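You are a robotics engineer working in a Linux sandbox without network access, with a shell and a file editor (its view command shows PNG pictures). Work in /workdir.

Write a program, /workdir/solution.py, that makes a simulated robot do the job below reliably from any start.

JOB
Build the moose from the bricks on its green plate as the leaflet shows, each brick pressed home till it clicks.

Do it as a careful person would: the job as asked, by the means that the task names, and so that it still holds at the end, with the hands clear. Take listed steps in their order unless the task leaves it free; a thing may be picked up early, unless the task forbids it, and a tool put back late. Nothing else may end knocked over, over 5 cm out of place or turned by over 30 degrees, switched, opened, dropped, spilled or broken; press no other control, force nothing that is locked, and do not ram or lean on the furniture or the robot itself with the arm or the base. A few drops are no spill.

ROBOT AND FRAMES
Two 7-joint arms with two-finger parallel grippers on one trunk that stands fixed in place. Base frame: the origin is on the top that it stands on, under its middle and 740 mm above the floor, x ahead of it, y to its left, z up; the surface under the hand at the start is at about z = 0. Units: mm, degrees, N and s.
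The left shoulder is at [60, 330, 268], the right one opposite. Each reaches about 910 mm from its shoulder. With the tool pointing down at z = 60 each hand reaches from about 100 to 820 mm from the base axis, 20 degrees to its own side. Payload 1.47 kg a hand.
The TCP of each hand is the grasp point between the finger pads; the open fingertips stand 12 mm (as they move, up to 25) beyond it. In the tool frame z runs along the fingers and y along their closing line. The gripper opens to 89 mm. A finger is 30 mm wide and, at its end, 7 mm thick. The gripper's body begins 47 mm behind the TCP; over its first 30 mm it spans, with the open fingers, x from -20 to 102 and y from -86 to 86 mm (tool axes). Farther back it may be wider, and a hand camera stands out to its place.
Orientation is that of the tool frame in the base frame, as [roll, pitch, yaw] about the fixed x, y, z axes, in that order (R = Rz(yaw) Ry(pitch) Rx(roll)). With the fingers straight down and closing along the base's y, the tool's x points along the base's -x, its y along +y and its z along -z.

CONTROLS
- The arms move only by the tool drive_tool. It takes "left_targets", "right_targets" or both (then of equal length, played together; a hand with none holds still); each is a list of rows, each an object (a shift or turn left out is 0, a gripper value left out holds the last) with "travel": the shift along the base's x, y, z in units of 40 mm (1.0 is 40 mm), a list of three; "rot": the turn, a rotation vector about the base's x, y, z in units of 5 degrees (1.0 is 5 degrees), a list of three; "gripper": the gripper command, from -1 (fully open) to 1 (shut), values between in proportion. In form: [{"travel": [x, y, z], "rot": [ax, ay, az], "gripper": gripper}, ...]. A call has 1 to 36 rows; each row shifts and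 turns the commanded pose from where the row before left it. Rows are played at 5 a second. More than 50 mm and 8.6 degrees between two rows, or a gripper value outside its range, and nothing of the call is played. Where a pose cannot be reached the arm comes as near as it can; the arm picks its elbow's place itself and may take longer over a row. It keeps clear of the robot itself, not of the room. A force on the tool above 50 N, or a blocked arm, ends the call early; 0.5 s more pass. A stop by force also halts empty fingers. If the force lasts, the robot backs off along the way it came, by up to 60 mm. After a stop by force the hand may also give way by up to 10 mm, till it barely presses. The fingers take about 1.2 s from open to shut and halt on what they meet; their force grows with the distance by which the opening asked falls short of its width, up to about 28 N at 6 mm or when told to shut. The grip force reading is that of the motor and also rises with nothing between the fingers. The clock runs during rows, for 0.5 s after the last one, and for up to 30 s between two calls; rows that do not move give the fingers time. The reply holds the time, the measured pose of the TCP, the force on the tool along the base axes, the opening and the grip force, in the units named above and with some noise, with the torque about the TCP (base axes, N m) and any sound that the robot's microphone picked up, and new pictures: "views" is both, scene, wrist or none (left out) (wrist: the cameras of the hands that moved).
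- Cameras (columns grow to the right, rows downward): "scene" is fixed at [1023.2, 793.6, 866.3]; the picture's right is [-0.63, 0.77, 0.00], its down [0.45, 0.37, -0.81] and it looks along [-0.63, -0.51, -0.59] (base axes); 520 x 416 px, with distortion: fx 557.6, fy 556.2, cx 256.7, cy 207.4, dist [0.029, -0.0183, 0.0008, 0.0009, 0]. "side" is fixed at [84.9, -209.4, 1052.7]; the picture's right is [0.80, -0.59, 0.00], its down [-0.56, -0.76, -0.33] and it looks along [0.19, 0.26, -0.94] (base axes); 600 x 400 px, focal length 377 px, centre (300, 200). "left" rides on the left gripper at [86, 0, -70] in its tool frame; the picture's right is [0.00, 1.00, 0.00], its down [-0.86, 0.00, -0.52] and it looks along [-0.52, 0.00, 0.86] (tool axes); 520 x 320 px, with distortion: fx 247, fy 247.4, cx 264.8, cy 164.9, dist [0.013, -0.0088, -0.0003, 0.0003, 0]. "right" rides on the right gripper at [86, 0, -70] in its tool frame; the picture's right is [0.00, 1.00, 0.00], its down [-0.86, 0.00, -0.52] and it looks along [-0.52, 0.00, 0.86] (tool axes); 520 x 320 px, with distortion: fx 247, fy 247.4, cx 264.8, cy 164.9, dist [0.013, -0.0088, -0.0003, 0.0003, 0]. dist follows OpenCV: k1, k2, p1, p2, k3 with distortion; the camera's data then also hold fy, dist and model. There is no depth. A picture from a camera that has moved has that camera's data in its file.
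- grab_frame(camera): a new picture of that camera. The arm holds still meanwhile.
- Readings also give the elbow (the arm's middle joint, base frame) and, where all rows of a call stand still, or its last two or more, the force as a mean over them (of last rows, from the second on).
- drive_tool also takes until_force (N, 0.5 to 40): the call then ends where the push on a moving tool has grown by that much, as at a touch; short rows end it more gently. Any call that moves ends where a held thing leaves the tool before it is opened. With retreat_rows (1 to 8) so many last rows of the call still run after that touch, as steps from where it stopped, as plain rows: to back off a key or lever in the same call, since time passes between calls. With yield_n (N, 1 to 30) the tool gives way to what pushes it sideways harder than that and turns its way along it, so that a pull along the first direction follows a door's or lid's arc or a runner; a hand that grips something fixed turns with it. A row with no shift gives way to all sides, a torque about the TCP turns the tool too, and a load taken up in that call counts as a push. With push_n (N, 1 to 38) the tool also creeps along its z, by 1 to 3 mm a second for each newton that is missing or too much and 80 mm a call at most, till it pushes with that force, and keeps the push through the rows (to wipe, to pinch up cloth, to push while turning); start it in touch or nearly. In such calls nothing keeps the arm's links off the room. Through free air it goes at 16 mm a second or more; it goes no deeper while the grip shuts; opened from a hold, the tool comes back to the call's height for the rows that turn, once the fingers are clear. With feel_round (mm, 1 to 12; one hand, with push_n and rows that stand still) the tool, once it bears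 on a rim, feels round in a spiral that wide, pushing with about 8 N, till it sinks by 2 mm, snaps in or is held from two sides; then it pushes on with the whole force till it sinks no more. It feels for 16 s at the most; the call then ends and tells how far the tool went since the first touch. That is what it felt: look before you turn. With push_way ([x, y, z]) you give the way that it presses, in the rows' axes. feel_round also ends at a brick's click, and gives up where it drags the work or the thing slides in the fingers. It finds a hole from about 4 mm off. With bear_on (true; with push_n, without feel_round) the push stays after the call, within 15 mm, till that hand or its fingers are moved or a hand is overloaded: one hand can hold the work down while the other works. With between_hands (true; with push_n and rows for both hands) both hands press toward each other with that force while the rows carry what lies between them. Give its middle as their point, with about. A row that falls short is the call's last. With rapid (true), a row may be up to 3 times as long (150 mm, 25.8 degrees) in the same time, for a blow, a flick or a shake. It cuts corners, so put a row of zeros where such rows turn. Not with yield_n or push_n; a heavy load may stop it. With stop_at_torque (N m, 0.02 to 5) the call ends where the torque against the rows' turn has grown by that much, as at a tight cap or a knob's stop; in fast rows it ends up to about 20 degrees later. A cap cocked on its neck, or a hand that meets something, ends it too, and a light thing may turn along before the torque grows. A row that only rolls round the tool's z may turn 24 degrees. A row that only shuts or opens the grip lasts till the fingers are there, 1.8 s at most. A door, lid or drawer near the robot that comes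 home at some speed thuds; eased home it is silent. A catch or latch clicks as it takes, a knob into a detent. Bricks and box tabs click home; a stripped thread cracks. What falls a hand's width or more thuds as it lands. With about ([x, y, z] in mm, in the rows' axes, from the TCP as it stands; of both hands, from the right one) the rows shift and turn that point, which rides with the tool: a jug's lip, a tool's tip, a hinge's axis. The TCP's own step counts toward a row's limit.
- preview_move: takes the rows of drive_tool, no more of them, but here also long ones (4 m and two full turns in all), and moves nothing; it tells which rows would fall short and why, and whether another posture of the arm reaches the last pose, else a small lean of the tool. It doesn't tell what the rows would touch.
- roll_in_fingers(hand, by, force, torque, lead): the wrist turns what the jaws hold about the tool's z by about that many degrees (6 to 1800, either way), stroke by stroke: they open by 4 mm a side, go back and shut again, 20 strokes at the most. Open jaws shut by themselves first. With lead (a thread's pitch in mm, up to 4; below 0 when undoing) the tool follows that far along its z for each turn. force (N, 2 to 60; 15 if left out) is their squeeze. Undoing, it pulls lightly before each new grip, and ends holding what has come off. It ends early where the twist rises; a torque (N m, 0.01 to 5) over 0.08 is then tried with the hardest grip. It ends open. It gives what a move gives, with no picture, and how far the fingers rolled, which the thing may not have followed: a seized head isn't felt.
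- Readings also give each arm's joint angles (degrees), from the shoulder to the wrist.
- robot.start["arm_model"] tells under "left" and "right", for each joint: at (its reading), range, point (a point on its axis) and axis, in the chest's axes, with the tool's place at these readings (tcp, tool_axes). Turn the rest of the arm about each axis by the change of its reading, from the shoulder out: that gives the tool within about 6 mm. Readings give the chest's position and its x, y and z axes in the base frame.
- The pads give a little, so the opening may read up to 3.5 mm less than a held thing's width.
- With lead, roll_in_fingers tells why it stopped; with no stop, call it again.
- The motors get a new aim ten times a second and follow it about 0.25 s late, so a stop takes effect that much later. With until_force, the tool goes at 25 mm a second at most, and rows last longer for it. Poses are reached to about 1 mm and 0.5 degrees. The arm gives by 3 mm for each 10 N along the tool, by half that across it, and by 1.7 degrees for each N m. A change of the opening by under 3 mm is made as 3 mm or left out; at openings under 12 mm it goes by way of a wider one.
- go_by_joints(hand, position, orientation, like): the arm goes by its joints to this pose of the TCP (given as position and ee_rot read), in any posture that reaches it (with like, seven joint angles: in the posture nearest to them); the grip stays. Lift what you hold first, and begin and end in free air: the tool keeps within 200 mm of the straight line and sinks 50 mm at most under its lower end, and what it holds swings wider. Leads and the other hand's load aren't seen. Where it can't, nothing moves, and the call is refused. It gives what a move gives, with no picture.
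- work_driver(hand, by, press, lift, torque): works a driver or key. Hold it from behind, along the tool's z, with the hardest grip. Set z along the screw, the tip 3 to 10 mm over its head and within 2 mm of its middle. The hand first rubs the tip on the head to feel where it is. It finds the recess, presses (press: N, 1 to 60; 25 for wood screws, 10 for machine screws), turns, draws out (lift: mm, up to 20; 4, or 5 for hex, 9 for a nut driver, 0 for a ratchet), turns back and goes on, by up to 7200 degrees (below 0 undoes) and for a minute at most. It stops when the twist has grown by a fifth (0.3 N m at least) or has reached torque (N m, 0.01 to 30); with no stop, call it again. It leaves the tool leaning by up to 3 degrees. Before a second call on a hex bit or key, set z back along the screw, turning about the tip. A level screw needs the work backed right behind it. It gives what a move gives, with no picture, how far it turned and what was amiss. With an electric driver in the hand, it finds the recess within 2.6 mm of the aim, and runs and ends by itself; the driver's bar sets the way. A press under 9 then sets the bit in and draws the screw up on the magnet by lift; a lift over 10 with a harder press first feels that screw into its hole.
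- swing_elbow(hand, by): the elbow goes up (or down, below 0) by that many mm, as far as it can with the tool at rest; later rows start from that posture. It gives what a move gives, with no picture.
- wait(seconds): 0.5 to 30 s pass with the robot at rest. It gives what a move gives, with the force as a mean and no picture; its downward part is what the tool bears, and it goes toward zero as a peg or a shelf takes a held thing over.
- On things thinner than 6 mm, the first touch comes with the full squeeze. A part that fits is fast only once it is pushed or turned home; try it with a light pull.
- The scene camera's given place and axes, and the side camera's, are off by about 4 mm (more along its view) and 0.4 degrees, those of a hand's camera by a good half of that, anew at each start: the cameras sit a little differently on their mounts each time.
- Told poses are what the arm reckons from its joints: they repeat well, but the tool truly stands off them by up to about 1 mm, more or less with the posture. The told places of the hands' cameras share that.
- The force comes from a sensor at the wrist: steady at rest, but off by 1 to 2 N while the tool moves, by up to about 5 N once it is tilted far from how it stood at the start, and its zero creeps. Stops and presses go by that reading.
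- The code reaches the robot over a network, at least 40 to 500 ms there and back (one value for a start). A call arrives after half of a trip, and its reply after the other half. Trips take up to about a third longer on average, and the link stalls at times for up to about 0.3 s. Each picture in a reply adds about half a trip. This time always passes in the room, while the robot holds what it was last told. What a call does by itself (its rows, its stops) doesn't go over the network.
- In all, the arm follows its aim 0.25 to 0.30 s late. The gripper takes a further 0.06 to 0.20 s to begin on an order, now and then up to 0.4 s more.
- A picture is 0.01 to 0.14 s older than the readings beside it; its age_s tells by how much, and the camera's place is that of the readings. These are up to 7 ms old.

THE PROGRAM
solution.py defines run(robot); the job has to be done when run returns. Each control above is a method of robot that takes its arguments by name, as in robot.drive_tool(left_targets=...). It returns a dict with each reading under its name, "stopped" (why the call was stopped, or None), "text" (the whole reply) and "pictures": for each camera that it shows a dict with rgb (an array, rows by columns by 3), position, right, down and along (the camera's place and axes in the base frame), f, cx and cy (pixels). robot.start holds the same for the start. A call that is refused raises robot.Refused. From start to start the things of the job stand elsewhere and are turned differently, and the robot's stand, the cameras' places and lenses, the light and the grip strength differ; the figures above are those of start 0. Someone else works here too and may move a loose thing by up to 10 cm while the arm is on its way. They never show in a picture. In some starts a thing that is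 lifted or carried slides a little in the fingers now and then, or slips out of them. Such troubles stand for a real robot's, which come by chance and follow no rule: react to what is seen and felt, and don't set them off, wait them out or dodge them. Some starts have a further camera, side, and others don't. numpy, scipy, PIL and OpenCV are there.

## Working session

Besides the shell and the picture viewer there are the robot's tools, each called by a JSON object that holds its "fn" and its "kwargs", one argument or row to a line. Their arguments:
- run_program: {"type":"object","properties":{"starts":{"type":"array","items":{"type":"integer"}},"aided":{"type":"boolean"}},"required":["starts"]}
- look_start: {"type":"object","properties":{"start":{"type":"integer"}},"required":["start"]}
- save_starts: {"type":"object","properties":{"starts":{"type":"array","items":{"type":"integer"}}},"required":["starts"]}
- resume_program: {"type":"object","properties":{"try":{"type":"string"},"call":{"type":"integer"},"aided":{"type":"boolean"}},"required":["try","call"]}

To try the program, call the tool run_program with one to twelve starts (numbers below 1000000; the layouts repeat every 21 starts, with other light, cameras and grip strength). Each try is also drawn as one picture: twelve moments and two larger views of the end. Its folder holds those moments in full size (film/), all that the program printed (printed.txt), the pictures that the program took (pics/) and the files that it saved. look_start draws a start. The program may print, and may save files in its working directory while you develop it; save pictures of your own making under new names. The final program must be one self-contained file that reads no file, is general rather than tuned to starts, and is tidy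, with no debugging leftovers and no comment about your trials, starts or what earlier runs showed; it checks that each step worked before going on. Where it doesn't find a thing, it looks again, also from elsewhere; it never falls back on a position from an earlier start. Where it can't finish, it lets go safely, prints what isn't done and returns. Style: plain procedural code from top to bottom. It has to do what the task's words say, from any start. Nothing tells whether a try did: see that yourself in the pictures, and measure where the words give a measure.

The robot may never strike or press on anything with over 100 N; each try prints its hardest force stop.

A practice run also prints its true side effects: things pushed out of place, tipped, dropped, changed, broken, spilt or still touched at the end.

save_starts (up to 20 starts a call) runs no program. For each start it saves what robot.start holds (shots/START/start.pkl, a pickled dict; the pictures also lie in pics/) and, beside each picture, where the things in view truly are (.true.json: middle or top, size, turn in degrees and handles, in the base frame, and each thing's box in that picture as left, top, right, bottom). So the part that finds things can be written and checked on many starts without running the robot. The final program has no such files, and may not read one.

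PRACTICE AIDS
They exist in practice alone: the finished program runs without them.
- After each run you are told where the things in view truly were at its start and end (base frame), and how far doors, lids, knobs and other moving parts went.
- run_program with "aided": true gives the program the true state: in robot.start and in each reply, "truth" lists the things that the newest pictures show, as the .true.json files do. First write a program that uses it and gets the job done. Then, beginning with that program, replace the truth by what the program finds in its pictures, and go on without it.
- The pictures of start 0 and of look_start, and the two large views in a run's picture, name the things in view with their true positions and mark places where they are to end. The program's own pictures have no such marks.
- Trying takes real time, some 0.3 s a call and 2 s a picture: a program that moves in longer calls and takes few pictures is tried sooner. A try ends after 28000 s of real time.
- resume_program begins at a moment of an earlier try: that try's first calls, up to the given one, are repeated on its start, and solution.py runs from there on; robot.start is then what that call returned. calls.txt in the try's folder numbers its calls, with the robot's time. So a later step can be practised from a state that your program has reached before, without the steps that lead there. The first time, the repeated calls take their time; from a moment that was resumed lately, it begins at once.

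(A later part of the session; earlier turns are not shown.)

```bash
cd /workdir/w && cat mot.py hook.py
```

```text
# ---------------------------------------------------------------- the arms

def order(control, **arguments):
    NOW['reading'] = getattr(NOW['robot'], control)(**arguments)
    NOW['sounds'] = ' '.join(line for line in NOW['reading']['text'].splitlines() if line.startswith('heard'))
    NOW['clicks'] += NOW['sounds'].count('click')
    NOW['joints'] += NOW['sounds'].count('click') - NOW['sounds'].count('pop')
    if any(l.startswith('heard') and l != 'heard: click' for l in heard()): note('  ', heard())  #dev
    return NOW['reading']


def tool_of(hand):
    reading = NOW['reading']
    return pose(reading[hand + '_position'], Rotation.from_euler('xyz', reading[hand + '_ee_rot'], degrees=True).as_matrix())


def width_of(hand):
    return NOW['reading'][hand + '_grip_width']


def force_of(hand):
    return np.array(NOW['reading'][hand + '_contact_force'])


def other_hand(hand):
    return 'left' if hand == 'right' else 'right'


def hanging(place, yaw):
    return pose(place, turn(Z * yaw) @ DOWN)


def posture(hand, frame):
    """The wrist's distance and azimuth from the shoulder, the tool's height, its twist against the arm and its lean."""
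    wrist = apply(frame, -WRIST * Z) - (SHOULDER[0], SHOULDER[1] * SIDE[hand], 0)
    azimuth = np.degrees(np.arctan2(wrist[1], wrist[0]))
    lean = unit(np.cross(-Z, frame[:3, 2])) * angle_between(-Z, frame[:3, 2])
    ahead = turn(-lean) @ frame[:3, 0]
    twist = (np.degrees(np.arctan2(ahead[1], ahead[0])) - azimuth + 180) % 360 - 180
    return np.r_[np.hypot(wrist[0], wrist[1]), azimuth, frame[2, 3], twist, lean]


def from_posture(hand, values):
    distance, azimuth, height, twist = values[:4]
    rotation = turn(values[4:]) @ turn(Z * (twist + azimuth + 180)) @ DOWN
    wrist = turn(Z * azimuth) @ X * distance + (SHOULDER[0], SHOULDER[1] * SIDE[hand], 0)
    return pose(np.r_[wrist[:2] + WRIST * rotation[:2, 2], height], rotation)


def between(hand, start, end, step=46, swing=8):
    """Poses from after start to end, swinging about the shoulder and never across the wrist's stop."""
    first = posture(hand, start)
    change = posture(hand, end) - first
    if abs(change[3]) > 345:
        change[3] -= 360 * np.sign(change[3])
    trial = [from_posture(hand, first + change * part) for part in np.linspace(0, 1, 9)]
    steps = np.array([difference(b, a) for a, b in zip(trial, trial[1:])])
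    count = int(8 * max(np.linalg.norm(steps[:, :3], axis=1).max() / step, np.linalg.norm(steps[:, 3:], axis=1).max() / swing)) + 1
    return [from_posture(hand, first + change * (k + 1) / count) for k in range(count)]


def rows_through(hand, frames, **pace):
    poses = [AIM[hand]]
    for frame in frames:
        poses += between(hand, poses[-1], frame, **pace)
    steps = [difference(b, a) for a, b in zip(poses, poses[1:])]
    return [{'travel': (step[:3] / 40).tolist(), 'rot': (step[3:] / 5).tolist()} for step in steps]


def in_reach(hand, frames):
    try:
        text = NOW['robot'].preview_move(**{hand + '_targets': rows_through(hand, frames, step=130, swing=35)})['text']
    except NOW['robot'].Refused:
        note('   refused', __import__('sys').exc_info()[1])  #dev
        return False
    NOW['preview'] = text  #dev
    return 'every row is in reach' in text


def command(hand, frames, width=None, step=46, **options):
    """Send the tool through poses; tells whether nothing stopped it."""
    rows = rows_through(hand, frames, step=step)
    if width is not None:
        rows[0]['gripper'] = 1 - 2 * width / OPEN
    for first in range(0, len(rows), 36):
        if order('drive_tool', **{hand + '_targets': rows[first:first + 36]}, **options)['stopped']:
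            if options.get('until_force', 9) > 2: note('  stopped', hand, NOW['reading']['stopped'][:90], np.round(difference(tool_of(hand), frames[-1]), 1))  #dev
            AIM[hand] = tool_of(hand)
            return False
    AIM[hand] = frames[-1]
    return True


def drive(hand, frames, width=None, step=46, **options):
    """Move the tool through poses in free air; tells whether it got to the last."""
    if not command(hand, frames, width, step, **options):
        return False
    miss = difference(tool_of(hand), frames[-1])
    if np.linalg.norm(miss[:3]) < 4 and np.linalg.norm(miss[3:]) < 2:
        return True
    note('  missed', hand, np.round(miss, 1), heard())  #dev
    AIM[hand] = tool_of(hand)
    return False


def steady(hand):
    """The motors follow their aim in coarse steps, so a reading at rest only draws the reckoned aim part of the way."""
    AIM[hand] = nudged(AIM[hand], 0.45 * difference(tool_of(hand), AIM[hand]))


def home_in(hand, frame):
    """Correct the tool's place till it lies over a pose."""
    for _ in range(4):
        if np.linalg.norm(difference(tool_of(hand), frame)[:2]) < 0.45:
            break
        steady(hand)
        drive(hand, [frame])


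def set_width(hand, width):
    order('drive_tool', **{hand + '_targets': [{'gripper': 1 - 2 * width / OPEN}]})


def go_by_joints(hand, frame):
    """Take a pose with the elbow up and in line with the hand."""
    _, azimuth, _, twist = posture(hand, frame)[:4]
    try:
        order('go_by_joints', hand=hand, position=frame[:3, 3].tolist(),
              orientation=Rotation.from_matrix(frame[:3, :3]).as_euler('xyz', degrees=True).tolist(),
              like=[-SIDE[hand] * azimuth, -15, 0, 125, 0, 70, SIDE[hand] * twist])
    except NOW['robot'].Refused:
        note('  joints refused', __import__('sys').exc_info()[1])  #dev
        return
    AIM[hand] = tool_of(hand)


def snapshot(hand):
    other = other_hand(hand)
    view = make_view(NOW['reading']['pictures'][hand], hand, tool_of(hand))
    blockers = hand_boxes(tool_of(hand), width_of(hand))[:6] + hand_boxes(tool_of(other), width_of(other)) + STAND
    keep(view, hand, blockers)  #dev
    return screened(view, blockers)


def look(hand):
    order('drive_tool', **{hand + '_targets': [{}]}, views='wrist')
    steady(hand)
    return snapshot(hand)


# ---------------------------------------------------------------- keeping clear

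def shape_boxes(name, frame, studs=STUD_HIGH, grow=0.0):
    a, b, h = SHAPES[name]['half'] + grow
    top = 2 * h - grow + studs
    if SHAPES[name]['sloped']:
        return [box(frame, (-a, -b, -grow), (PITCH - a, b, top)), box(frame, (-a, -b, -grow), (a, b, LIP + grow))] + [
            box(frame @ pose((a, 0, LIP + grow), turn(Y * np.degrees(np.arctan2(HIGH - LIP, 2 * a - PITCH)))),
                (-np.hypot(HIGH - LIP, 2 * a - PITCH), -b, -LIP), (0, b, 0))]
    if name == 'round':
        return drum(frame, a, -grow, top)
    return [box(frame, (-a, -b, -grow), (a, b, top))]


def seat(piece):
    """Where a piece of the leaflet belongs, in the plate's frame."""
    _, _, column, row, height, yaw = piece
    return pose(((column - 4.5) * PITCH, (row - 2.5) * PITCH, THIN + height), turn(Z * yaw))


def model_parts(plate):
    """The shape and pose of the plate and of each piece on it; one that hasn't clicked yet stands a little higher."""
    return [('plate', plate)] + [(piece[1], plate @ raised(seat(piece), SCENE['proud'].get(piece, 0))) for piece in SCENE['built']]


def model_boxes(plate, **sizes):
    return [part for name, frame in model_parts(plate) for part in shape_boxes(name, frame, **sizes)]


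def ground_boxes():
    frame, half = SCENE['mat']
    return [box(pose(), (-200, -900, -50), (900, 900, 0)), box(frame, (*-half - 3, 0), (*half + 3, MAT))]


def obstacles(without=None):
    """The things on the table, as boxes."""
    leaflet = box(pose((mat_ends(SCENE['mat'])[1] - 4, SCENE['mat'][0][1, 3], 0), turn(Y * 25)), (0, -330, 0), (60, 330, 310))
    loose = [part for thing in SCENE['loose'] if thing is not without for part in shape_boxes(thing['shape'], thing['pose'])]
    return [leaflet] + loose + model_boxes(SCENE['plate'])


def gaps(boxes, others):
    """The gap from each box to the nearest of the others (below 0: they overlap), by separating axes."""
    first, first_half = map(np.array, zip(*boxes))
    second, second_half = map(np.array, zip(*others))
    apart = first[:, None, :3, 3] - second[:, :3, 3]
    outside = np.linalg.norm((np.abs(np.einsum('nmi,mij->nmj', apart, second[:, :3, :3])) - second_half).clip(0), axis=-1)
    n, m = np.nonzero(outside - np.linalg.norm(first_half, axis=1)[:, None] < FAR)
    one, two = first[n, :3, :3].transpose(0, 2, 1), second[m, :3, :3].transpose(0, 2, 1)
    axes = np.concatenate([one, two, unit(np.cross(one[:, :, None], two[:, None]).reshape(-1, 9, 3))], 1)
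    spans = np.abs(axes @ one.transpose(0, 2, 1)) @ first_half[n, :, None] + np.abs(axes @ two.transpose(0, 2, 1)) @ second_half[m, :, None]
    separation = np.where(np.linalg.norm(axes, axis=-1) > 0.5, (np.abs(axes @ apart[n, m, :, None]) - spans)[..., 0], -np.inf).max(1)
    nearest = np.full(len(first), float(FAR))
    np.minimum.at(nearest, n, separation)
    return nearest


def carried_boxes(tool, width, load):
    return hand_boxes(tool, width) + (shape_boxes(load['shape'], tool @ load['grip']) if load else [])


def route(hand, start, end, width, load, others):
    """Poses that lead from start to end as low as the things on the table allow, or None."""
    way = [start] + between(hand, start, end, 35, 16)
    others = others + ground_boxes()
    heights = []
    for frame in way[1:-1]:
        for height in range(LOW, 330, 15):
            boxes = carried_boxes(raised(frame, height - frame[2, 3]), width, load)
            if gaps(boxes, others).min() > 16 and gaps(boxes, STAND).min() > 2:
                heights.append(height)
                break
        else:
            return None
    heights = np.array([start[2, 3], *heights, end[2, 3]])
    needed = np.r_[0, heights[1:-1], 0]
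    heights = np.maximum.reduce([heights, np.roll(needed, 1), np.roll(needed, -1)])
    heights = np.minimum(np.maximum.accumulate(heights), np.maximum.accumulate(heights[::-1])[::-1])
    bends = [k for k in range(len(way)) if k in (0, len(way) - 1) or np.ptp(heights[k - 1:k + 2]) > 0.1]
    frames = [raised(way[k], heights[k] - way[k][2, 3]) for k in bends] + [end]
    return [frame for before, frame in zip([start] + frames, frames) if np.abs(difference(frame, before)).max() > 0.1] or [end]


def travel(hand, end, width=None):
    """Bring the hand and what it holds to a pose; tells whether it got there."""
    frames = route(hand, AIM[hand], end, width_of(hand) if width is None else width, SCENE['load'].get(hand), obstacles())
    return frames is not None and in_reach(hand, frames) and drive(hand, frames, width)


def park(hand):
    """Bring a hand to its place of rest and set its elbow."""
    values = posture(hand, hanging((REST[0], REST[1] * SIDE[hand], REST[2]), 0))
    values[3] = np.clip(posture(hand, AIM[hand])[3], -100, 100)
    rest = from_posture(hand, values)
    if np.linalg.norm(AIM[hand][:3, 3] - rest[:3, 3]) > 20:
        if not travel(hand, rest):
            note('  park by joints', hand, NOW.get('preview', '')[-200:])  #dev
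            drive(hand, [backed(AIM[hand], 60)])
            drive(hand, [raised(AIM[hand], max(REST[2] - AIM[hand][2, 3], 0))])
        go_by_joints(hand, rest)


def make_ready(hand):
    """Clear the way for a hand, and unwind its shoulder if it has to be."""
    park(other_hand(hand))
    if abs(NOW['reading'][hand + '_joint angles'][2]) > 70:
        note('  unwind', hand, NOW['reading'][hand + '_joint angles'])  #dev
        park(hand)


# ---- dev hook
import pickle as _pk, os as _os, glob as _gl, time as _tm
_T0 = _tm.time()
_N = {'view': 0, 'cp': 0}
np.set_printoptions(suppress=True, linewidth=200)
def note(*a):
    print(*[str(x).replace('  ', ' ').replace('  ', ' ') if isinstance(x, np.ndarray) else x for x in a], flush=True, file=open('log.txt', 'a'))
def heard():
    return [l[:260] for l in NOW['reading']['text'].split('\n') if not any(l.startswith(k) for k in ('left_', 'right_', 'chest', 'clock', 'truth', 'left joints', 'right joints'))]
def keep(view, hand, blockers):
    _os.makedirs('v', exist_ok=True)
    r = NOW['reading']
    if 'truth' in r: NOW['truth'] = r['truth']
    _pk.dump(dict(pic=r['pictures'][hand], hand=hand, tool=view['tool'], width=width_of(hand), blockers=blockers, MOUNT=dict(MOUNT), SCENE=SCENE, clock=r['clock'], truth=r.get('truth')), open('v/%03d.pkl' % _N['view'], 'wb'))
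    _N['view'] += 1
def against(name, frame):
    tag = 'v%d' % (_N['view'] - 1)
    T = NOW.get('truth')
    if not T: return tag
    c = apply(frame, Z * (SHAPES[name]['height'] + STUD_HIGH) / 2)
    T = [t for t in T if ('base plate' in t['name']) == (name == 'plate')]
    if not T: return tag
    t = min(T, key=lambda t: np.linalg.norm(t['centre'] - c))
    if np.linalg.norm(t['centre'] - c) > 15: return tag
    return tag + ' err %s %.1f' % (np.round(c - t['centre'], 1).tolist(), (np.degrees(np.arctan2(frame[1, 0], frame[0, 0])) - t['yaw'] + 45) % 90 - 45)
def brief(t):
    return (t['shape'], np.round(middle_of(SHAPES[t['shape']], t['pose'])).astype(int).tolist(), round(float(angle_between(t['pose'][:3, 2], Z))), round(float(t['mean']), 2))
def checkpoint(tag, **more):
    _os.makedirs('cp', exist_ok=True)
    _pk.dump(dict(tag=tag, MOUNT=dict(MOUNT), AIM=AIM, SCENE=SCENE, more=more, joints=NOW['joints'], clock=NOW['reading']['clock']), open('cp/%07.1f_%s%d.pkl' % (NOW['reading']['clock'], tag, len(SCENE['built'])), 'wb'))
def resume():
    if NOW['reading']['clock'] < 1: return False
    c = _pk.load(open(open('/workdir/w/resume.txt').read().strip(), 'rb'))
    MOUNT.update(c['MOUNT']); SCENE.update(c['SCENE']); NOW['more'] = c['more']; AIM.update(c.get('AIM', {})); NOW['joints'] = c.get('joints', len(SCENE['built'])); SCENE.setdefault('proud', {}); SCENE.setdefault('tried', []); [t.setdefault('checked', False) for t in SCENE['loose']]
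    note('resumed', c['tag'], c['clock'], NOW['reading']['clock'])
    return True
def final_check():
    import resource
    (lambda *a: (note(*a), print(*a)))('END built', len(SCENE['built']), 'joints', NOW['joints'], 'clock', NOW['reading']['clock'], 'real', int(_tm.time() - _T0), 'cpu', int(_tm.process_time()), 'MB', resource.getrusage(0).ru_maxrss // 1024)
```

```bash
cd /workdir/w && sed -n 1,470p main.py
```

```text
# ---------------------------------------------------------------- looking over the table

def survey(height):
    """Pictures of the whole table, by both hands at once."""
    views = []
    for hand, side in SIDE.items():
        go_by_joints(hand, hanging((350, 480 * side, 300), 90 * side))
    for x, y, yaw in SURVEY:
        ends = {hand: hanging((x, y * side, height), yaw * side) for hand, side in SIDE.items()}
        rows = {hand: rows_through(hand, [ends[hand]]) for hand in SIDE}
        count = max(map(len, rows.values())) + 1
        for first in range(0, count, 36):
            order('drive_tool', **{hand + '_targets': (rows[hand] + [{}] * count)[first:min(first + 36, count)] for hand in SIDE},
                  views='wrist' if first + 36 >= count else 'none')
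        for hand in SIDE:
            AIM[hand] = ends[hand] if np.abs(difference(tool_of(hand), ends[hand])).max() < 2 else tool_of(hand)
            views.append(snapshot(hand))
    return views


def views_of(place, outlooks, hands):
    """Pictures of a place, each from about a given side and height, as far as these hands get there."""
    views = []
    for yaw, height in outlooks:
        options = []
        for hand, more, away in product(hands, (0, 30, -30), (0, 70, 140)):
            tool = hanging(place * [1, 1, 0] + Z * height - turn(Z * (yaw + more)) @ X * away, yaw + more)
            boxes = carried_boxes(tool, OPEN, SCENE['load'].get(hand))
            if within_reach(hand, tool) and gaps(boxes, obstacles() + STAND).min() > 20:
                options.append((effort(hand, tool) / 3 + abs(more) / 20 + away / 50 + 2 * (hand != SCENE['hand']), hand, tool))
        for _, hand, tool in sorted(options, key=lambda option: option[0])[:4]:
            make_ready(hand)
            if travel(hand, tool, None if hand in SCENE['load'] else OPEN):
                SCENE['hand'] = hand
                views.append(look(hand))
                break
    return views


def model_edges():
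    parts = []
    for name, frame in model_parts(pose()):
        edges = SHAPES[name]['edges']
        parts.append(np.c_[apply(frame, edges[:, :3]), (edges[:, 3:12].reshape(-1, 3) @ frame[:3, :3].T).reshape(-1, 9), edges[:, 12:]])
    return np.concatenate(parts)


def model_bulk(plate):
    """The boxes that hide the model's edges from each other."""
    return model_boxes(plate, studs=0, grow=-0.5)


def yaw_of(frame):
    return np.degrees(np.arctan2(frame[1, 0], frame[0, 0]))


def levelled(plate):
    """A plate whose middle is well on the mat lies flat on it."""
    if off_mat(SCENE['mat'], plate[:3, 3]) > -25:
        return plate
    return pose(np.r_[plate[:2, 3], MAT], turn(Z * yaw_of(plate)))


def fit_model(views, start, hiding, near):
    """The model's pose, truest near a place on it, and how well the views bear it out."""
    def boxes(frame):
        return model_bulk(frame) + list(hiding)

    edges = model_edges()
    weighted = edges.copy()
    if near is not None:
        weighted[:, 13] *= 1.5 / (1 + (np.linalg.norm(edges[:, :3] - near, axis=1) / 45) ** 2)
    frame = refine(views, weighted, levelled(start), [6, 6, 0.7, 0.2, 0.2, 6], (4, 3, 2, 1.5, 1, 1, 0.7), boxes)
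    return frame, evidence(views, edges, frame, boxes(frame))[1]


def gauge(views, plate):
    """Calibrate the cameras on the plate, and take their height from the ground that it lies on."""
    plate = calibrate(views, plate)
    flat = off_mat(SCENE['mat'], plate[:3, 3]) < 0
    error = plate[2, 3] - MAT if flat else apply(plate, corners(SHAPES['plate']))[:, 2].min()
    for hand in SIDE:
        MOUNT[hand] = MOUNT[hand] @ pose(error * np.array([0, -0.514, 0.857]))
    return raised(plate, -error)


def firm_way_round(plate):
    """Of the plate's two ways round, the one in which a push on the first brick can't tip it over the mat's edge."""
    leaning = 1 if angle_between(plate[:3, 2], Z) > 2.5 else -1
    ways = [plate, plate @ pose(rotation=turn(Z * 180))]
    return max(ways, key=lambda way: leaning * off_mat(SCENE['mat'], (way @ seat(LEAFLET[0]))[:3, 3]))


def take_stock():
    """Find the mat, the plate and the loose pieces, and calibrate the cameras on the plate; tells whether the plate is found."""
    for hand in SIDE:
        drive(hand, [raised(AIM[hand], 330 - AIM[hand][2, 3])])
    views = []
    for height in (200, 250):
        views += survey(height)
        SCENE['mat'] = find_mat(views)
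        plate = find_plate(views)
        near = [view for hand in SIDE for view in best_views([view for view in views if view['hand'] == hand], plate[:3, 3], 6, 60)]
        if SCENE['mat'] is not None and near:
            SCENE['plate'] = gauge(near, plate)
            note('gauged', evidence(near, SHAPES['plate']['edges'], SCENE['plate']))  #dev
            if evidence(near, SHAPES['plate']['edges'], SCENE['plate'])[1] > 0.08:
                break
        MOUNT.update({hand: pose() for hand in SIDE})
    else:
        return False
    close = []
    for hand in SIDE:
        azimuth = posture(hand, hanging(plate[:3, 3], 0))[1]
        close += views_of(plate[:3, 3], [(azimuth + 180 + twist * SIDE[hand], height) for twist, height in CALIBRATION], [hand])
    SCENE['plate'] = firm_way_round(levelled(gauge(near + close, SCENE['plate'])))
    SCENE['mat'] = find_mat(views)
    note('plate', np.round(SCENE['plate'][:3, 3], 1), against('plate', SCENE['plate']), len(close), [np.round(difference(MOUNT[h], pose()), 1).tolist() for h in SIDE])  #dev
    update_loose(views + close, work_region(SCENE['mat']), 48)
    return True


def update_loose(views, region, tries):
    """Strike off the loose things that the views don't bear out, and add those that they show in a region."""
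    bricks, first = model_boxes(SCENE['plate'], grow=2)[1:], not SCENE['loose'] + SCENE['built']
    views = [screened(view, bricks) for view in views] if bricks else views
    for thing in SCENE['loose']:
        showing = best_views(views, middle_of(SHAPES[thing['shape']], thing['pose']), 4)
        if len(showing) > 1 and refit(thing, showing)[1] < 0.12:
            forget(thing)
    known = SCENE['loose'] + [{'shape': 'plate', 'pose': SCENE['plate']}]
    found = find_things(views, SCENE['mat'], known, () if first else in_doubt(), region, tries)
    SCENE['loose'] += [dict(thing, checked=not first) for thing in found]
    wanted = sort_out()
    note('  loose', len(known) - 1, [brief(t) for t in SCENE['loose'][len(known) - 1:] if tries < 30 or t['mean'] < 0.2], 'missing', [LEAFLET.index(p) for p, t in zip(to_build(), wanted) if not t])  #dev
    SCENE['loose'] = [thing for thing in SCENE['loose'] if thing['mean'] > 0.25 or any(thing is other for other in wanted)]


def nearby_poses(views, start, hiding):
    """The poses within a few centimetres of a start at which the model's edges match the views best."""
    edges, boxes = model_edges()[::2], model_bulk(start) + list(hiding)
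    shifts, yaws = grid_points((-25, -25), (26, 26), 2.5, 0), range(-12, 13, 3)
    scores = np.zeros((len(yaws), *shifts.shape[:2]))
    for view in views:
        points, _, normals, scale, weights, _ = outline(view, edges, start, boxes)
        for k, yaw in enumerate(yaws if len(points) else []):
            pixels, _, seen = project(view, apply(start @ pose(rotation=turn(Z * yaw)) @ inverse(start), points) + shifts[..., None, :])
            field = sample(view['field'], pixels, 1.3 * np.median(scale)) @ [1, -1j]
            scores[k] += ((field * (normals @ [1, 1j]) ** 2).real * seen) @ weights
    peaks = np.argwhere(scores == maximum_filter(scores, 3))
    peaks = peaks[np.argsort(-scores[tuple(peaks.T)])[:4]]
    return [pose(shifts[i, j]) @ start @ pose(rotation=turn(Z * yaws[k])) for k, i, j in peaks]


def model_stands(views, hiding=(), near=None, starts=()):
    """Whether the views show the model about where it was or at other starts; if so, its pose is brought up to date.
    The studs also match a whole pitch away, so a new place has to match clearly better than the old one."""
    plate, mean = fit_model(views, SCENE['plate'], hiding, near)
    edges, needed = model_edges(), 0.07
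    beside = max(evidence(views, edges, frame, model_bulk(frame) + list(hiding))[1] for frame in (plate @ pose(PITCH * way) for way in (X, -X, Y, -Y)))
    note('  model', np.round(difference(plate, SCENE['plate']), 1), '%.2f %.2f' % (mean, beside), against('plate', plate))  #dev
    if mean < max(0.2, beside + 0.03):
        frames = [frame for start in [SCENE['plate'], *starts] for frame in nearby_poses(views, start, hiding)]
        other, better = max((fit_model(views, frame, hiding, near) for frame in frames), key=lambda fit: fit[1])
        if better > mean + 0.04:
            note('  sought', np.round(difference(other, SCENE['plate']), 1), '%.2f' % better, against('plate', other))  #dev
            plate, mean, needed = other, better, 0.2 if len(views) == 1 else 0.1
    if mean > needed:
        SCENE['plate'] = levelled(plate)
    return mean > needed


def find_model(views):
    """Whether the views show the model, also if it has been moved by a hand's width."""
    shape, place = SHAPES['plate'], SCENE['plate'][:3, 3]
    showing = best_views(views, place, 4, 60) or views[:4]
    plate = search(showing, shape, [resting(shape, turn(Z * yaw), place, MAT) for yaw in range(0, 180, 3)], 120, 2.5)[1]
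    return model_stands(showing, starts=[plate, plate @ pose(rotation=turn(Z * 180))])


def search_height():
    return 240 if len(SCENE['built']) > 11 else 190


def views_around(place, hands=SIDE):
    return views_of(place, [(yaw, search_height()) for yaw in (180, 60, -60)], hands)


def look_around(place, radius, earlier=()):
    """Look over a patch of the table again from three sides."""
    views = views_around(place) + list(earlier)
    if views:
        cells = grid_points(*AREA, CELL, 0)
        update_loose(views, work_region(SCENE['mat']) & (np.linalg.norm((cells - place)[..., :2], axis=-1) < radius), 12)


def unexplained(view):
    """The view without the outlines of the things that are known for sure."""
    free, bulk = np.ones(view['depth'].shape, np.uint8), model_bulk(SCENE['plate'])
    for name, frame in model_parts(SCENE['plate']) + [(thing['shape'], thing['pose']) for thing in SCENE['loose'] if thing['mean'] > SURE]:
        edges = SHAPES[name]['edges']
        columns, rows = np.rint(outline(view, edges[edges[:, 15] > 0], frame, bulk)[1]).astype(int).T
        free[rows, columns] = 0
    free = cv2.erode(free, cv2.getStructuringElement(cv2.MORPH_ELLIPSE, (5, 5)))[..., None]
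    return dict(view, field=view['field'] * free, tensor=view['tensor'] * free)


def perches():
    """Where a fallen piece may lie on, against or beside the model: a place, how far around it, the ground's height and a tilt."""
    plate, level = SCENE['plate'], np.eye(3)
    for x, y in product((-1, 0, 1), (-1, 1)):
        place = apply(plate, np.array([70 * x, 35 * y, 0]))
        tilts = [level] + [turn(15 * np.cross(Z, plate[:3, :3] @ outward)) for outward in (x * X, y * Y) if outward.any()]
        yield from [(place, 40, place[2], tilt) for tilt in tilts] + [(place, 40, place[2] + THIN + STUD_HIGH, level)]
    taken = np.concatenate([np.zeros((1, 3))] + [studs_under(piece) for piece in SCENE['built']])
    for name, frame in model_parts(pose())[1:]:
        bare = [stud for stud in apply(frame, SHAPES[name]['studs']) if np.linalg.norm(taken - stud, axis=1).min() > 5]
        if len(bare) > 1:
            place = apply(plate, np.mean(bare, 0))
            yield place, np.ptp(bare, axis=0).max() / 2 + 12, place[2] + STUD_HIGH, level


def find_stray(views, name):
    """The likeliest pose of a piece that has fallen onto the model or close to it."""
    shape, bulk = SHAPES[name], model_bulk(SCENE['plate'])
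    body = dict(shape, edges=shape['edges'][shape['edges'][:, 15] > 0])
    views = [unexplained(view) for view in views]
    showing = [screened(view, bulk[1:]) for view in views]
    rough = [search(showing, body, [resting(shape, tilt @ spin, place, ground) for spin in spins], shift)
             for place, shift, ground, tilt in perches() for spins in lies(shape, True)]
    found = []
    for _, start in sorted(rough, key=lambda item: -item[0])[:12]:
        frame = refine(views, shape['edges'], start, [5, 5, 3, 6, 6, 10], (2.5, 2, 1.5, 1, 1), lambda _: bulk)
        score, mean = evidence(views, shape['edges'], frame, bulk)
        flat = grounded(shape, frame, SCENE['mat'])
        found.append({'shape': name, 'pose': frame if flat is None else flat, 'score': score, 'mean': mean})
    note('  stray', [brief(t) + (round(float(t['score'])),) for t in sorted(found, key=lambda guess: -guess['score'])[:2]])  #dev
    return max(found, key=lambda guess: guess['score'])


def inspect_model(hands=SIDE):
    """Look at the model from three sides, for its place and for pieces that have fallen onto it."""
    views = views_around(SCENE['plate'][:3, 3], hands)
    if views and find_model(views) and not SCENE['load']:
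        for name in in_doubt():
            guess = find_stray(views, name)
            if guess['mean'] > 0.08:
                SCENE['loose'] = [thing for thing in SCENE['loose'] if thing['mean'] > SURE or not overlap(thing, guess)]
                SCENE['loose'].append(dict(guess, options={name: guess}, tint=None, checked=True))


def look_everywhere():
    for hand in SIDE:
        park(hand)
    views = survey(search_height() + 10)
    find_model(views)
    update_loose(views, work_region(SCENE['mat']), 25)


def to_build():
    return [piece for piece in LEAFLET if piece not in SCENE['built']]


def sort_out():
    """Decide which loose thing is which of the pieces still to be built."""
    things = match_up(SCENE['loose'], to_build())
    for piece, thing in zip(to_build(), things):
        if thing:
            thing.update(shape=piece[1], pose=thing['options'][piece[1]]['pose'])
    return things


def in_doubt():
    """The shapes of the pieces still to be built that aren't clearly seen anywhere."""
    return sorted({piece[1] for piece, thing in zip(to_build(), sort_out()) if not thing or thing['options'][piece[1]]['mean'] < SURE})


# ---------------------------------------------------------------- choosing grips

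def within_reach(hand, tool):
    distance, _, _, twist = posture(hand, tool)[:4]
    return 170 < distance < 670 and abs(twist) < 160


def effort(hand, tool):
    distance, azimuth, _, twist = posture(hand, tool)[:4]
    return ((distance - 400) / 150) ** 2 + (twist / 110) ** 4 + (azimuth / 70) ** 2


def room(tool, span, opening, others):
    """The least gap that the hand keeps on its way in to a pose and as it shuts."""
    boxes = hand_boxes(tool, span)[:2] + hand_boxes(tool, opening) + hand_boxes(backed(tool, 35), opening) + hand_boxes(backed(tool, LOOK), opening)
    found = gaps(boxes, others + STAND)
    return min(found[:2].min(), found[2:4].min(), found[4:].min() - 3)


def off_the_ground(tool, span, opening):
    return gaps(hand_boxes(tool, span) + hand_boxes(tool, opening)[:2], ground_boxes() + shape_boxes('plate', SCENE['plate'])).min() > 0.5


def opening_for(tool, span, others):
    """The room that the hand has at a grip, up to as much as it needs, and the opening that leaves it the most."""
    openings = [span + more for more in (8, 14) if off_the_ground(tool, span, span + more)]
    return max([(min(room(tool, span, opening, others), 5), opening) for opening in openings], default=(-1, span))


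def building_grips(piece):
    """The tool's poses in a piece's frame from which it can be pressed on."""
    name = piece[1]
    shape = SHAPES[name]
    slide = {'2x4': -8, 'slope': -3, 'long slope': -4}.get(name, 0)
    tips = {'flat': 2.2, 'round': MAT + 1.3}.get(name, 7)
    return [hanging((slide, 0, tips + finger_reach(2 * shape['half'][1])), yaw) for yaw in range(0, 360, {'round': 30, '2x2': 90}.get(name, 180))]


def spins(name):
    return [pose(rotation=turn(Z * yaw)) for yaw in range(0, 360, SHAPES[name]['repeat'] or 30)]


def building_plans(thing, piece):
    """Ways to take a thing straight to its seat, the easiest first."""
    name, plans = piece[1], []
    span = 2 * SHAPES[name]['half'][1]
    if thing['pose'][2, 2] < 0.8:
        return plans
    others = obstacles(thing)
    for grip in building_grips(piece):
        end = SCENE['plate'] @ seat(piece) @ grip
        end_room = gaps(hand_boxes(raised(end, 2.5 * (name == 'flat')), span + 7), others + STAND).min()
        for spin in spins(name) * int(end_room > -0.5):
            start = thing['pose'] @ spin @ grip
            hands = [hand for hand in SIDE if within_reach(hand, start) and within_reach(hand, end)]
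            start_room, opening = opening_for(start, span, others) if hands else (0, 0)
            for hand in hands * int(start_room > 1.5):
                cost = effort(hand, start) + effort(hand, end) - 0.5 * start_room - 0.5 * min(end_room, 2)
                cost += abs(posture(hand, start)[3] - posture(hand, end)[3]) / 200 + (hand != SCENE['hand']) * 0.8
                plans.append({'hand': hand, 'grip': spin @ grip, 'held': inverse(spin @ grip), 'span': span, 'wide': span,
                              'opening': opening, 'end': end, 'cost': cost, 'spin': spin})
    return sorted(plans, key=lambda plan: plan['cost'])


def turns_to_go(name, rotation):
    """How many quarter turns in the fingers set a piece upright."""
    axis = np.abs(rotation[2]).argmax()
    if axis == 2:
        return 0 if rotation[2, 2] > 0 else 2
    if SHAPES[name]['sloped']:
        return 1 if axis == 0 and rotation[2, 0] > 0 else 2 if axis == 1 else 3
    return 1 if axis == 0 or SHAPES[name]['long'] < 6 else 2


def covered(name, grip, span):
    """How much of a piece's side a pad covers, in square mm."""
    shape = SHAPES[name]
    steps = np.linspace(-0.9, 0.9, 10)
    spots = np.array(np.meshgrid(steps, steps, steps)).reshape(3, -1).T * shape['half'] * ([0, 0, 1] if name == 'round' else 1) + Z * shape['half'][2]
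    solid = spots[:, 2] < (np.interp(spots[:, 0], [PITCH - shape['half'][0], shape['half'][0]], [HIGH, LIP]) if shape['sloped'] else np.inf)
    x, _, z = apply(inverse(grip), spots).T
    return (solid & (np.abs(x) < 15) & (np.abs(z - finger_reach(span) + 15) < 15)).mean() * 8 * shape['half'].prod() / span


def resting_grips(name, frame, rolls):
    """Every way to take a resting piece; a short one may be taken askew, as the jaws then turn it square, and a slope by its lip."""
    shape = SHAPES[name]
    half, up = shape['half'], np.abs(frame[2, :3]).argmax()
    downward = -np.sign(frame[2, up]) * np.eye(3)[up]
    if name == 'round':
        lines = turn(np.outer(range(0, 360, 20), Z)) @ Y if up == 2 else [Z, -Z, np.cross(Z, downward), np.cross(downward, Z)]
    else:
        lines = [sign * np.eye(3)[k] for k in range(3) for sign in (1, -1) if k != up and half[k] < 35]
    skews = (0, 20, -20, 38, -38) if name == '2x2' else (0,) if name == 'round' and up == 2 else (0, 18, -18)
    for line in lines:
        studs, by_lip = STUD_HIGH * abs(line[2]), shape['sloped'] and line[0] != 0
        span = 2 * (half[0] if name == 'round' and not studs else np.abs(line) @ half) + studs
        level = pose(Z * (half[2] + studs / 2), np.c_[np.cross(line, downward), line, downward])
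        length = np.abs(level[:3, 0]) @ half
        slides = (0, -6, 6) + (12 - length, length - 12) * int(length > 20)
        for pitch, slide, skew, roll in product(range(-60, 61, 15), slides, skews, rolls):
            askew = turn(Z * skew) @ turn(X * roll)
            wide = np.abs(askew[:, 1]) @ [2 * min(length + abs(slide), 20), span, 2 * half[up]]
            for rise in (0, 4, 8):
                depth = min(half[up] - 2 - 15 * abs(np.sin(np.radians(pitch))), 6 + 2 * by_lip) + by_lip - rise
                tool = backed(pose(Z * depth, turn(Y * pitch)), finger_reach(span))
                grip, square = level @ pose(X * slide, askew) @ tool, level @ pose(X * slide) @ tool
                if off_the_ground(frame @ grip, span, wide + 8):
                    cover = covered(name, square, span)
                    if cover > (15 if name == 'flat' else 70):
                        yield {'grip': grip, 'held': inverse(square), 'span': span, 'wide': wide,
                               'cost': abs(skew) / 25 + abs(slide) / 30 - min(cover, 300) / 100 + 10 * by_lip}
                    break


def free_spots(thing):
    """Places on the mat with room around them, the handiest first."""
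    cells = grid_points((150, -400), (520, 400), 15, MAT).reshape(-1, 3)
    radius = SHAPES[thing['shape']]['radius']
    free = np.minimum(footprint(SHAPES['plate'], SCENE['plate'], cells) - 50, -off_mat(SCENE['mat'], cells))
    for other in SCENE['loose']:
        if other is not thing:
            free = np.minimum(free, footprint(SHAPES[other['shape']], other['pose'], cells))
    cost = np.linalg.norm(cells - thing['pose'][:3, 3], axis=1) / 3 + np.linalg.norm(cells - SCENE['plate'][:3, 3], axis=1) / 2
    cost += np.abs(cells[:, 0] - 350) / 2 + 8 * (radius + 45 - free).clip(0)
    spots = []
    for cell in cells[cost.argsort()]:
        if all(np.linalg.norm(cell - spot) > 70 for spot in spots) and len(spots) < 6:
            spots.append(cell)
    return spots


def leans_for(name, held):
    """The turns of the tool at which a held piece lies level, nearest to upright first."""
    x, _, z = held[:3, np.abs(held[1, :3]).argmin()]
    pitch = np.degrees(np.arctan2(-x, z)) % 90
    leans = [DOWN @ turn(Y * lean) for lean in (pitch, pitch - 90) if abs(lean) < 62]
    return sorted(leans, key=lambda lean: turns_to_go(name, lean @ held[:3, :3]))


def setting_down(hand, name, held, span, lean, spots, others):
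    """The tool's pose that sets a held piece down on one of the spots, and how far it then drops."""
    for spot in spots:
        ends = [resting(SHAPES[name], turn(Z * yaw) @ lean @ held[:3, :3], spot, MAT) @ inverse(held) for yaw in range(0, 360, 30)]
        for end in sorted(ends, key=lambda end: effort(hand, end))[:5]:
            drop = max(0, 1 - gaps(hand_boxes(end, span), ground_boxes()).min())
            if within_reach(hand, end) and room(raised(end, drop), span, span + 10, others) > 5:
                return raised(end, drop), drop
    return None, np.inf


def moving_plans(thing, gain, rolls=(0,)):
    """Ways to take a thing to a free spot on the mat and bring it so many turns nearer to upright, the easiest first."""
    name, frame = thing['shape'], thing['pose']
    others, spots, plans = obstacles(thing), free_spots(thing), []
    turns = turns_to_go(name, frame[:3, :3]) - gain
    for plan in resting_grips(name, frame, rolls) if turns >= 0 else []:
        start = frame @ plan['grip']
        hands = [hand for hand in SIDE if within_reach(hand, start)]
        leans = [lean for lean in leans_for(name, plan['held']) if turns_to_go(name, lean @ plan['held'][:3, :3]) <= turns]
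        start_room, opening = opening_for(start, plan['wide'], others) if hands and leans else (0, 0)
        if start_room > 0.5:
            cost = plan['cost'] + (angle_between(start[:3, 2], -Z) / 30) ** 2 - start_room - gaps(hand_boxes(start, opening), STAND).min() / 4
            plans += [dict(plan, hand=hand, opening=opening, lean=lean, cost=cost + effort(hand, start)) for hand in hands for lean in leans]
    for plan in sorted(plans, key=lambda plan: plan['cost']):
        end, drop = setting_down(plan['hand'], name, plan['held'], plan['span'], plan['lean'], spots, others)
        if drop < 8:
            yield dict(plan, end=end)


def thumb_grips(piece):
    """The tool's poses in the plate's frame with the fingertips on a seated piece's studs, and the opening for them."""
    shape = SHAPES[piece[1]]
    top, width, yaw = apply(seat(piece), shape['studs'].mean(0)), 0, piece[5] + 90
    if piece in ANTLERS:
        across = apply(seat(twin_of(piece)), shape['studs'].mean(0))
        top, width, yaw = (top + across) / 2, np.linalg.norm(top - across) - 10, 0
    elif not shape['sloped']:
        top, width, yaw = studs_under(piece).mean(0) + Z * shape['height'], 12, piece[5]
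    grips = [hanging(top + Z * (STUD_HIGH + finger_reach(width)), yaw + more) for more in (0, 180)]
    return [grip for grip in grips if gaps(hand_boxes(raised(grip, 5), width), model_boxes(pose())).min() > 0], width


def first_feasible(plans, thing, most):
    """The first plan that the arm can follow and hasn't tried yet; of plans that are nearly alike only one is tried."""
    tried = []
    for plan in plans:
        start = thing['pose'] @ plan['grip']
        apart = [difference(start, other) for hand, other in tried + SCENE['tried'] if hand == plan['hand']]
        if not any(np.linalg.norm(step[:3]) < 5 + 25 * (k < len(tried)) and np.linalg.norm(step[3:]) < 7 for k, step in enumerate(apart)):
            if feasible(plan, thing):
```

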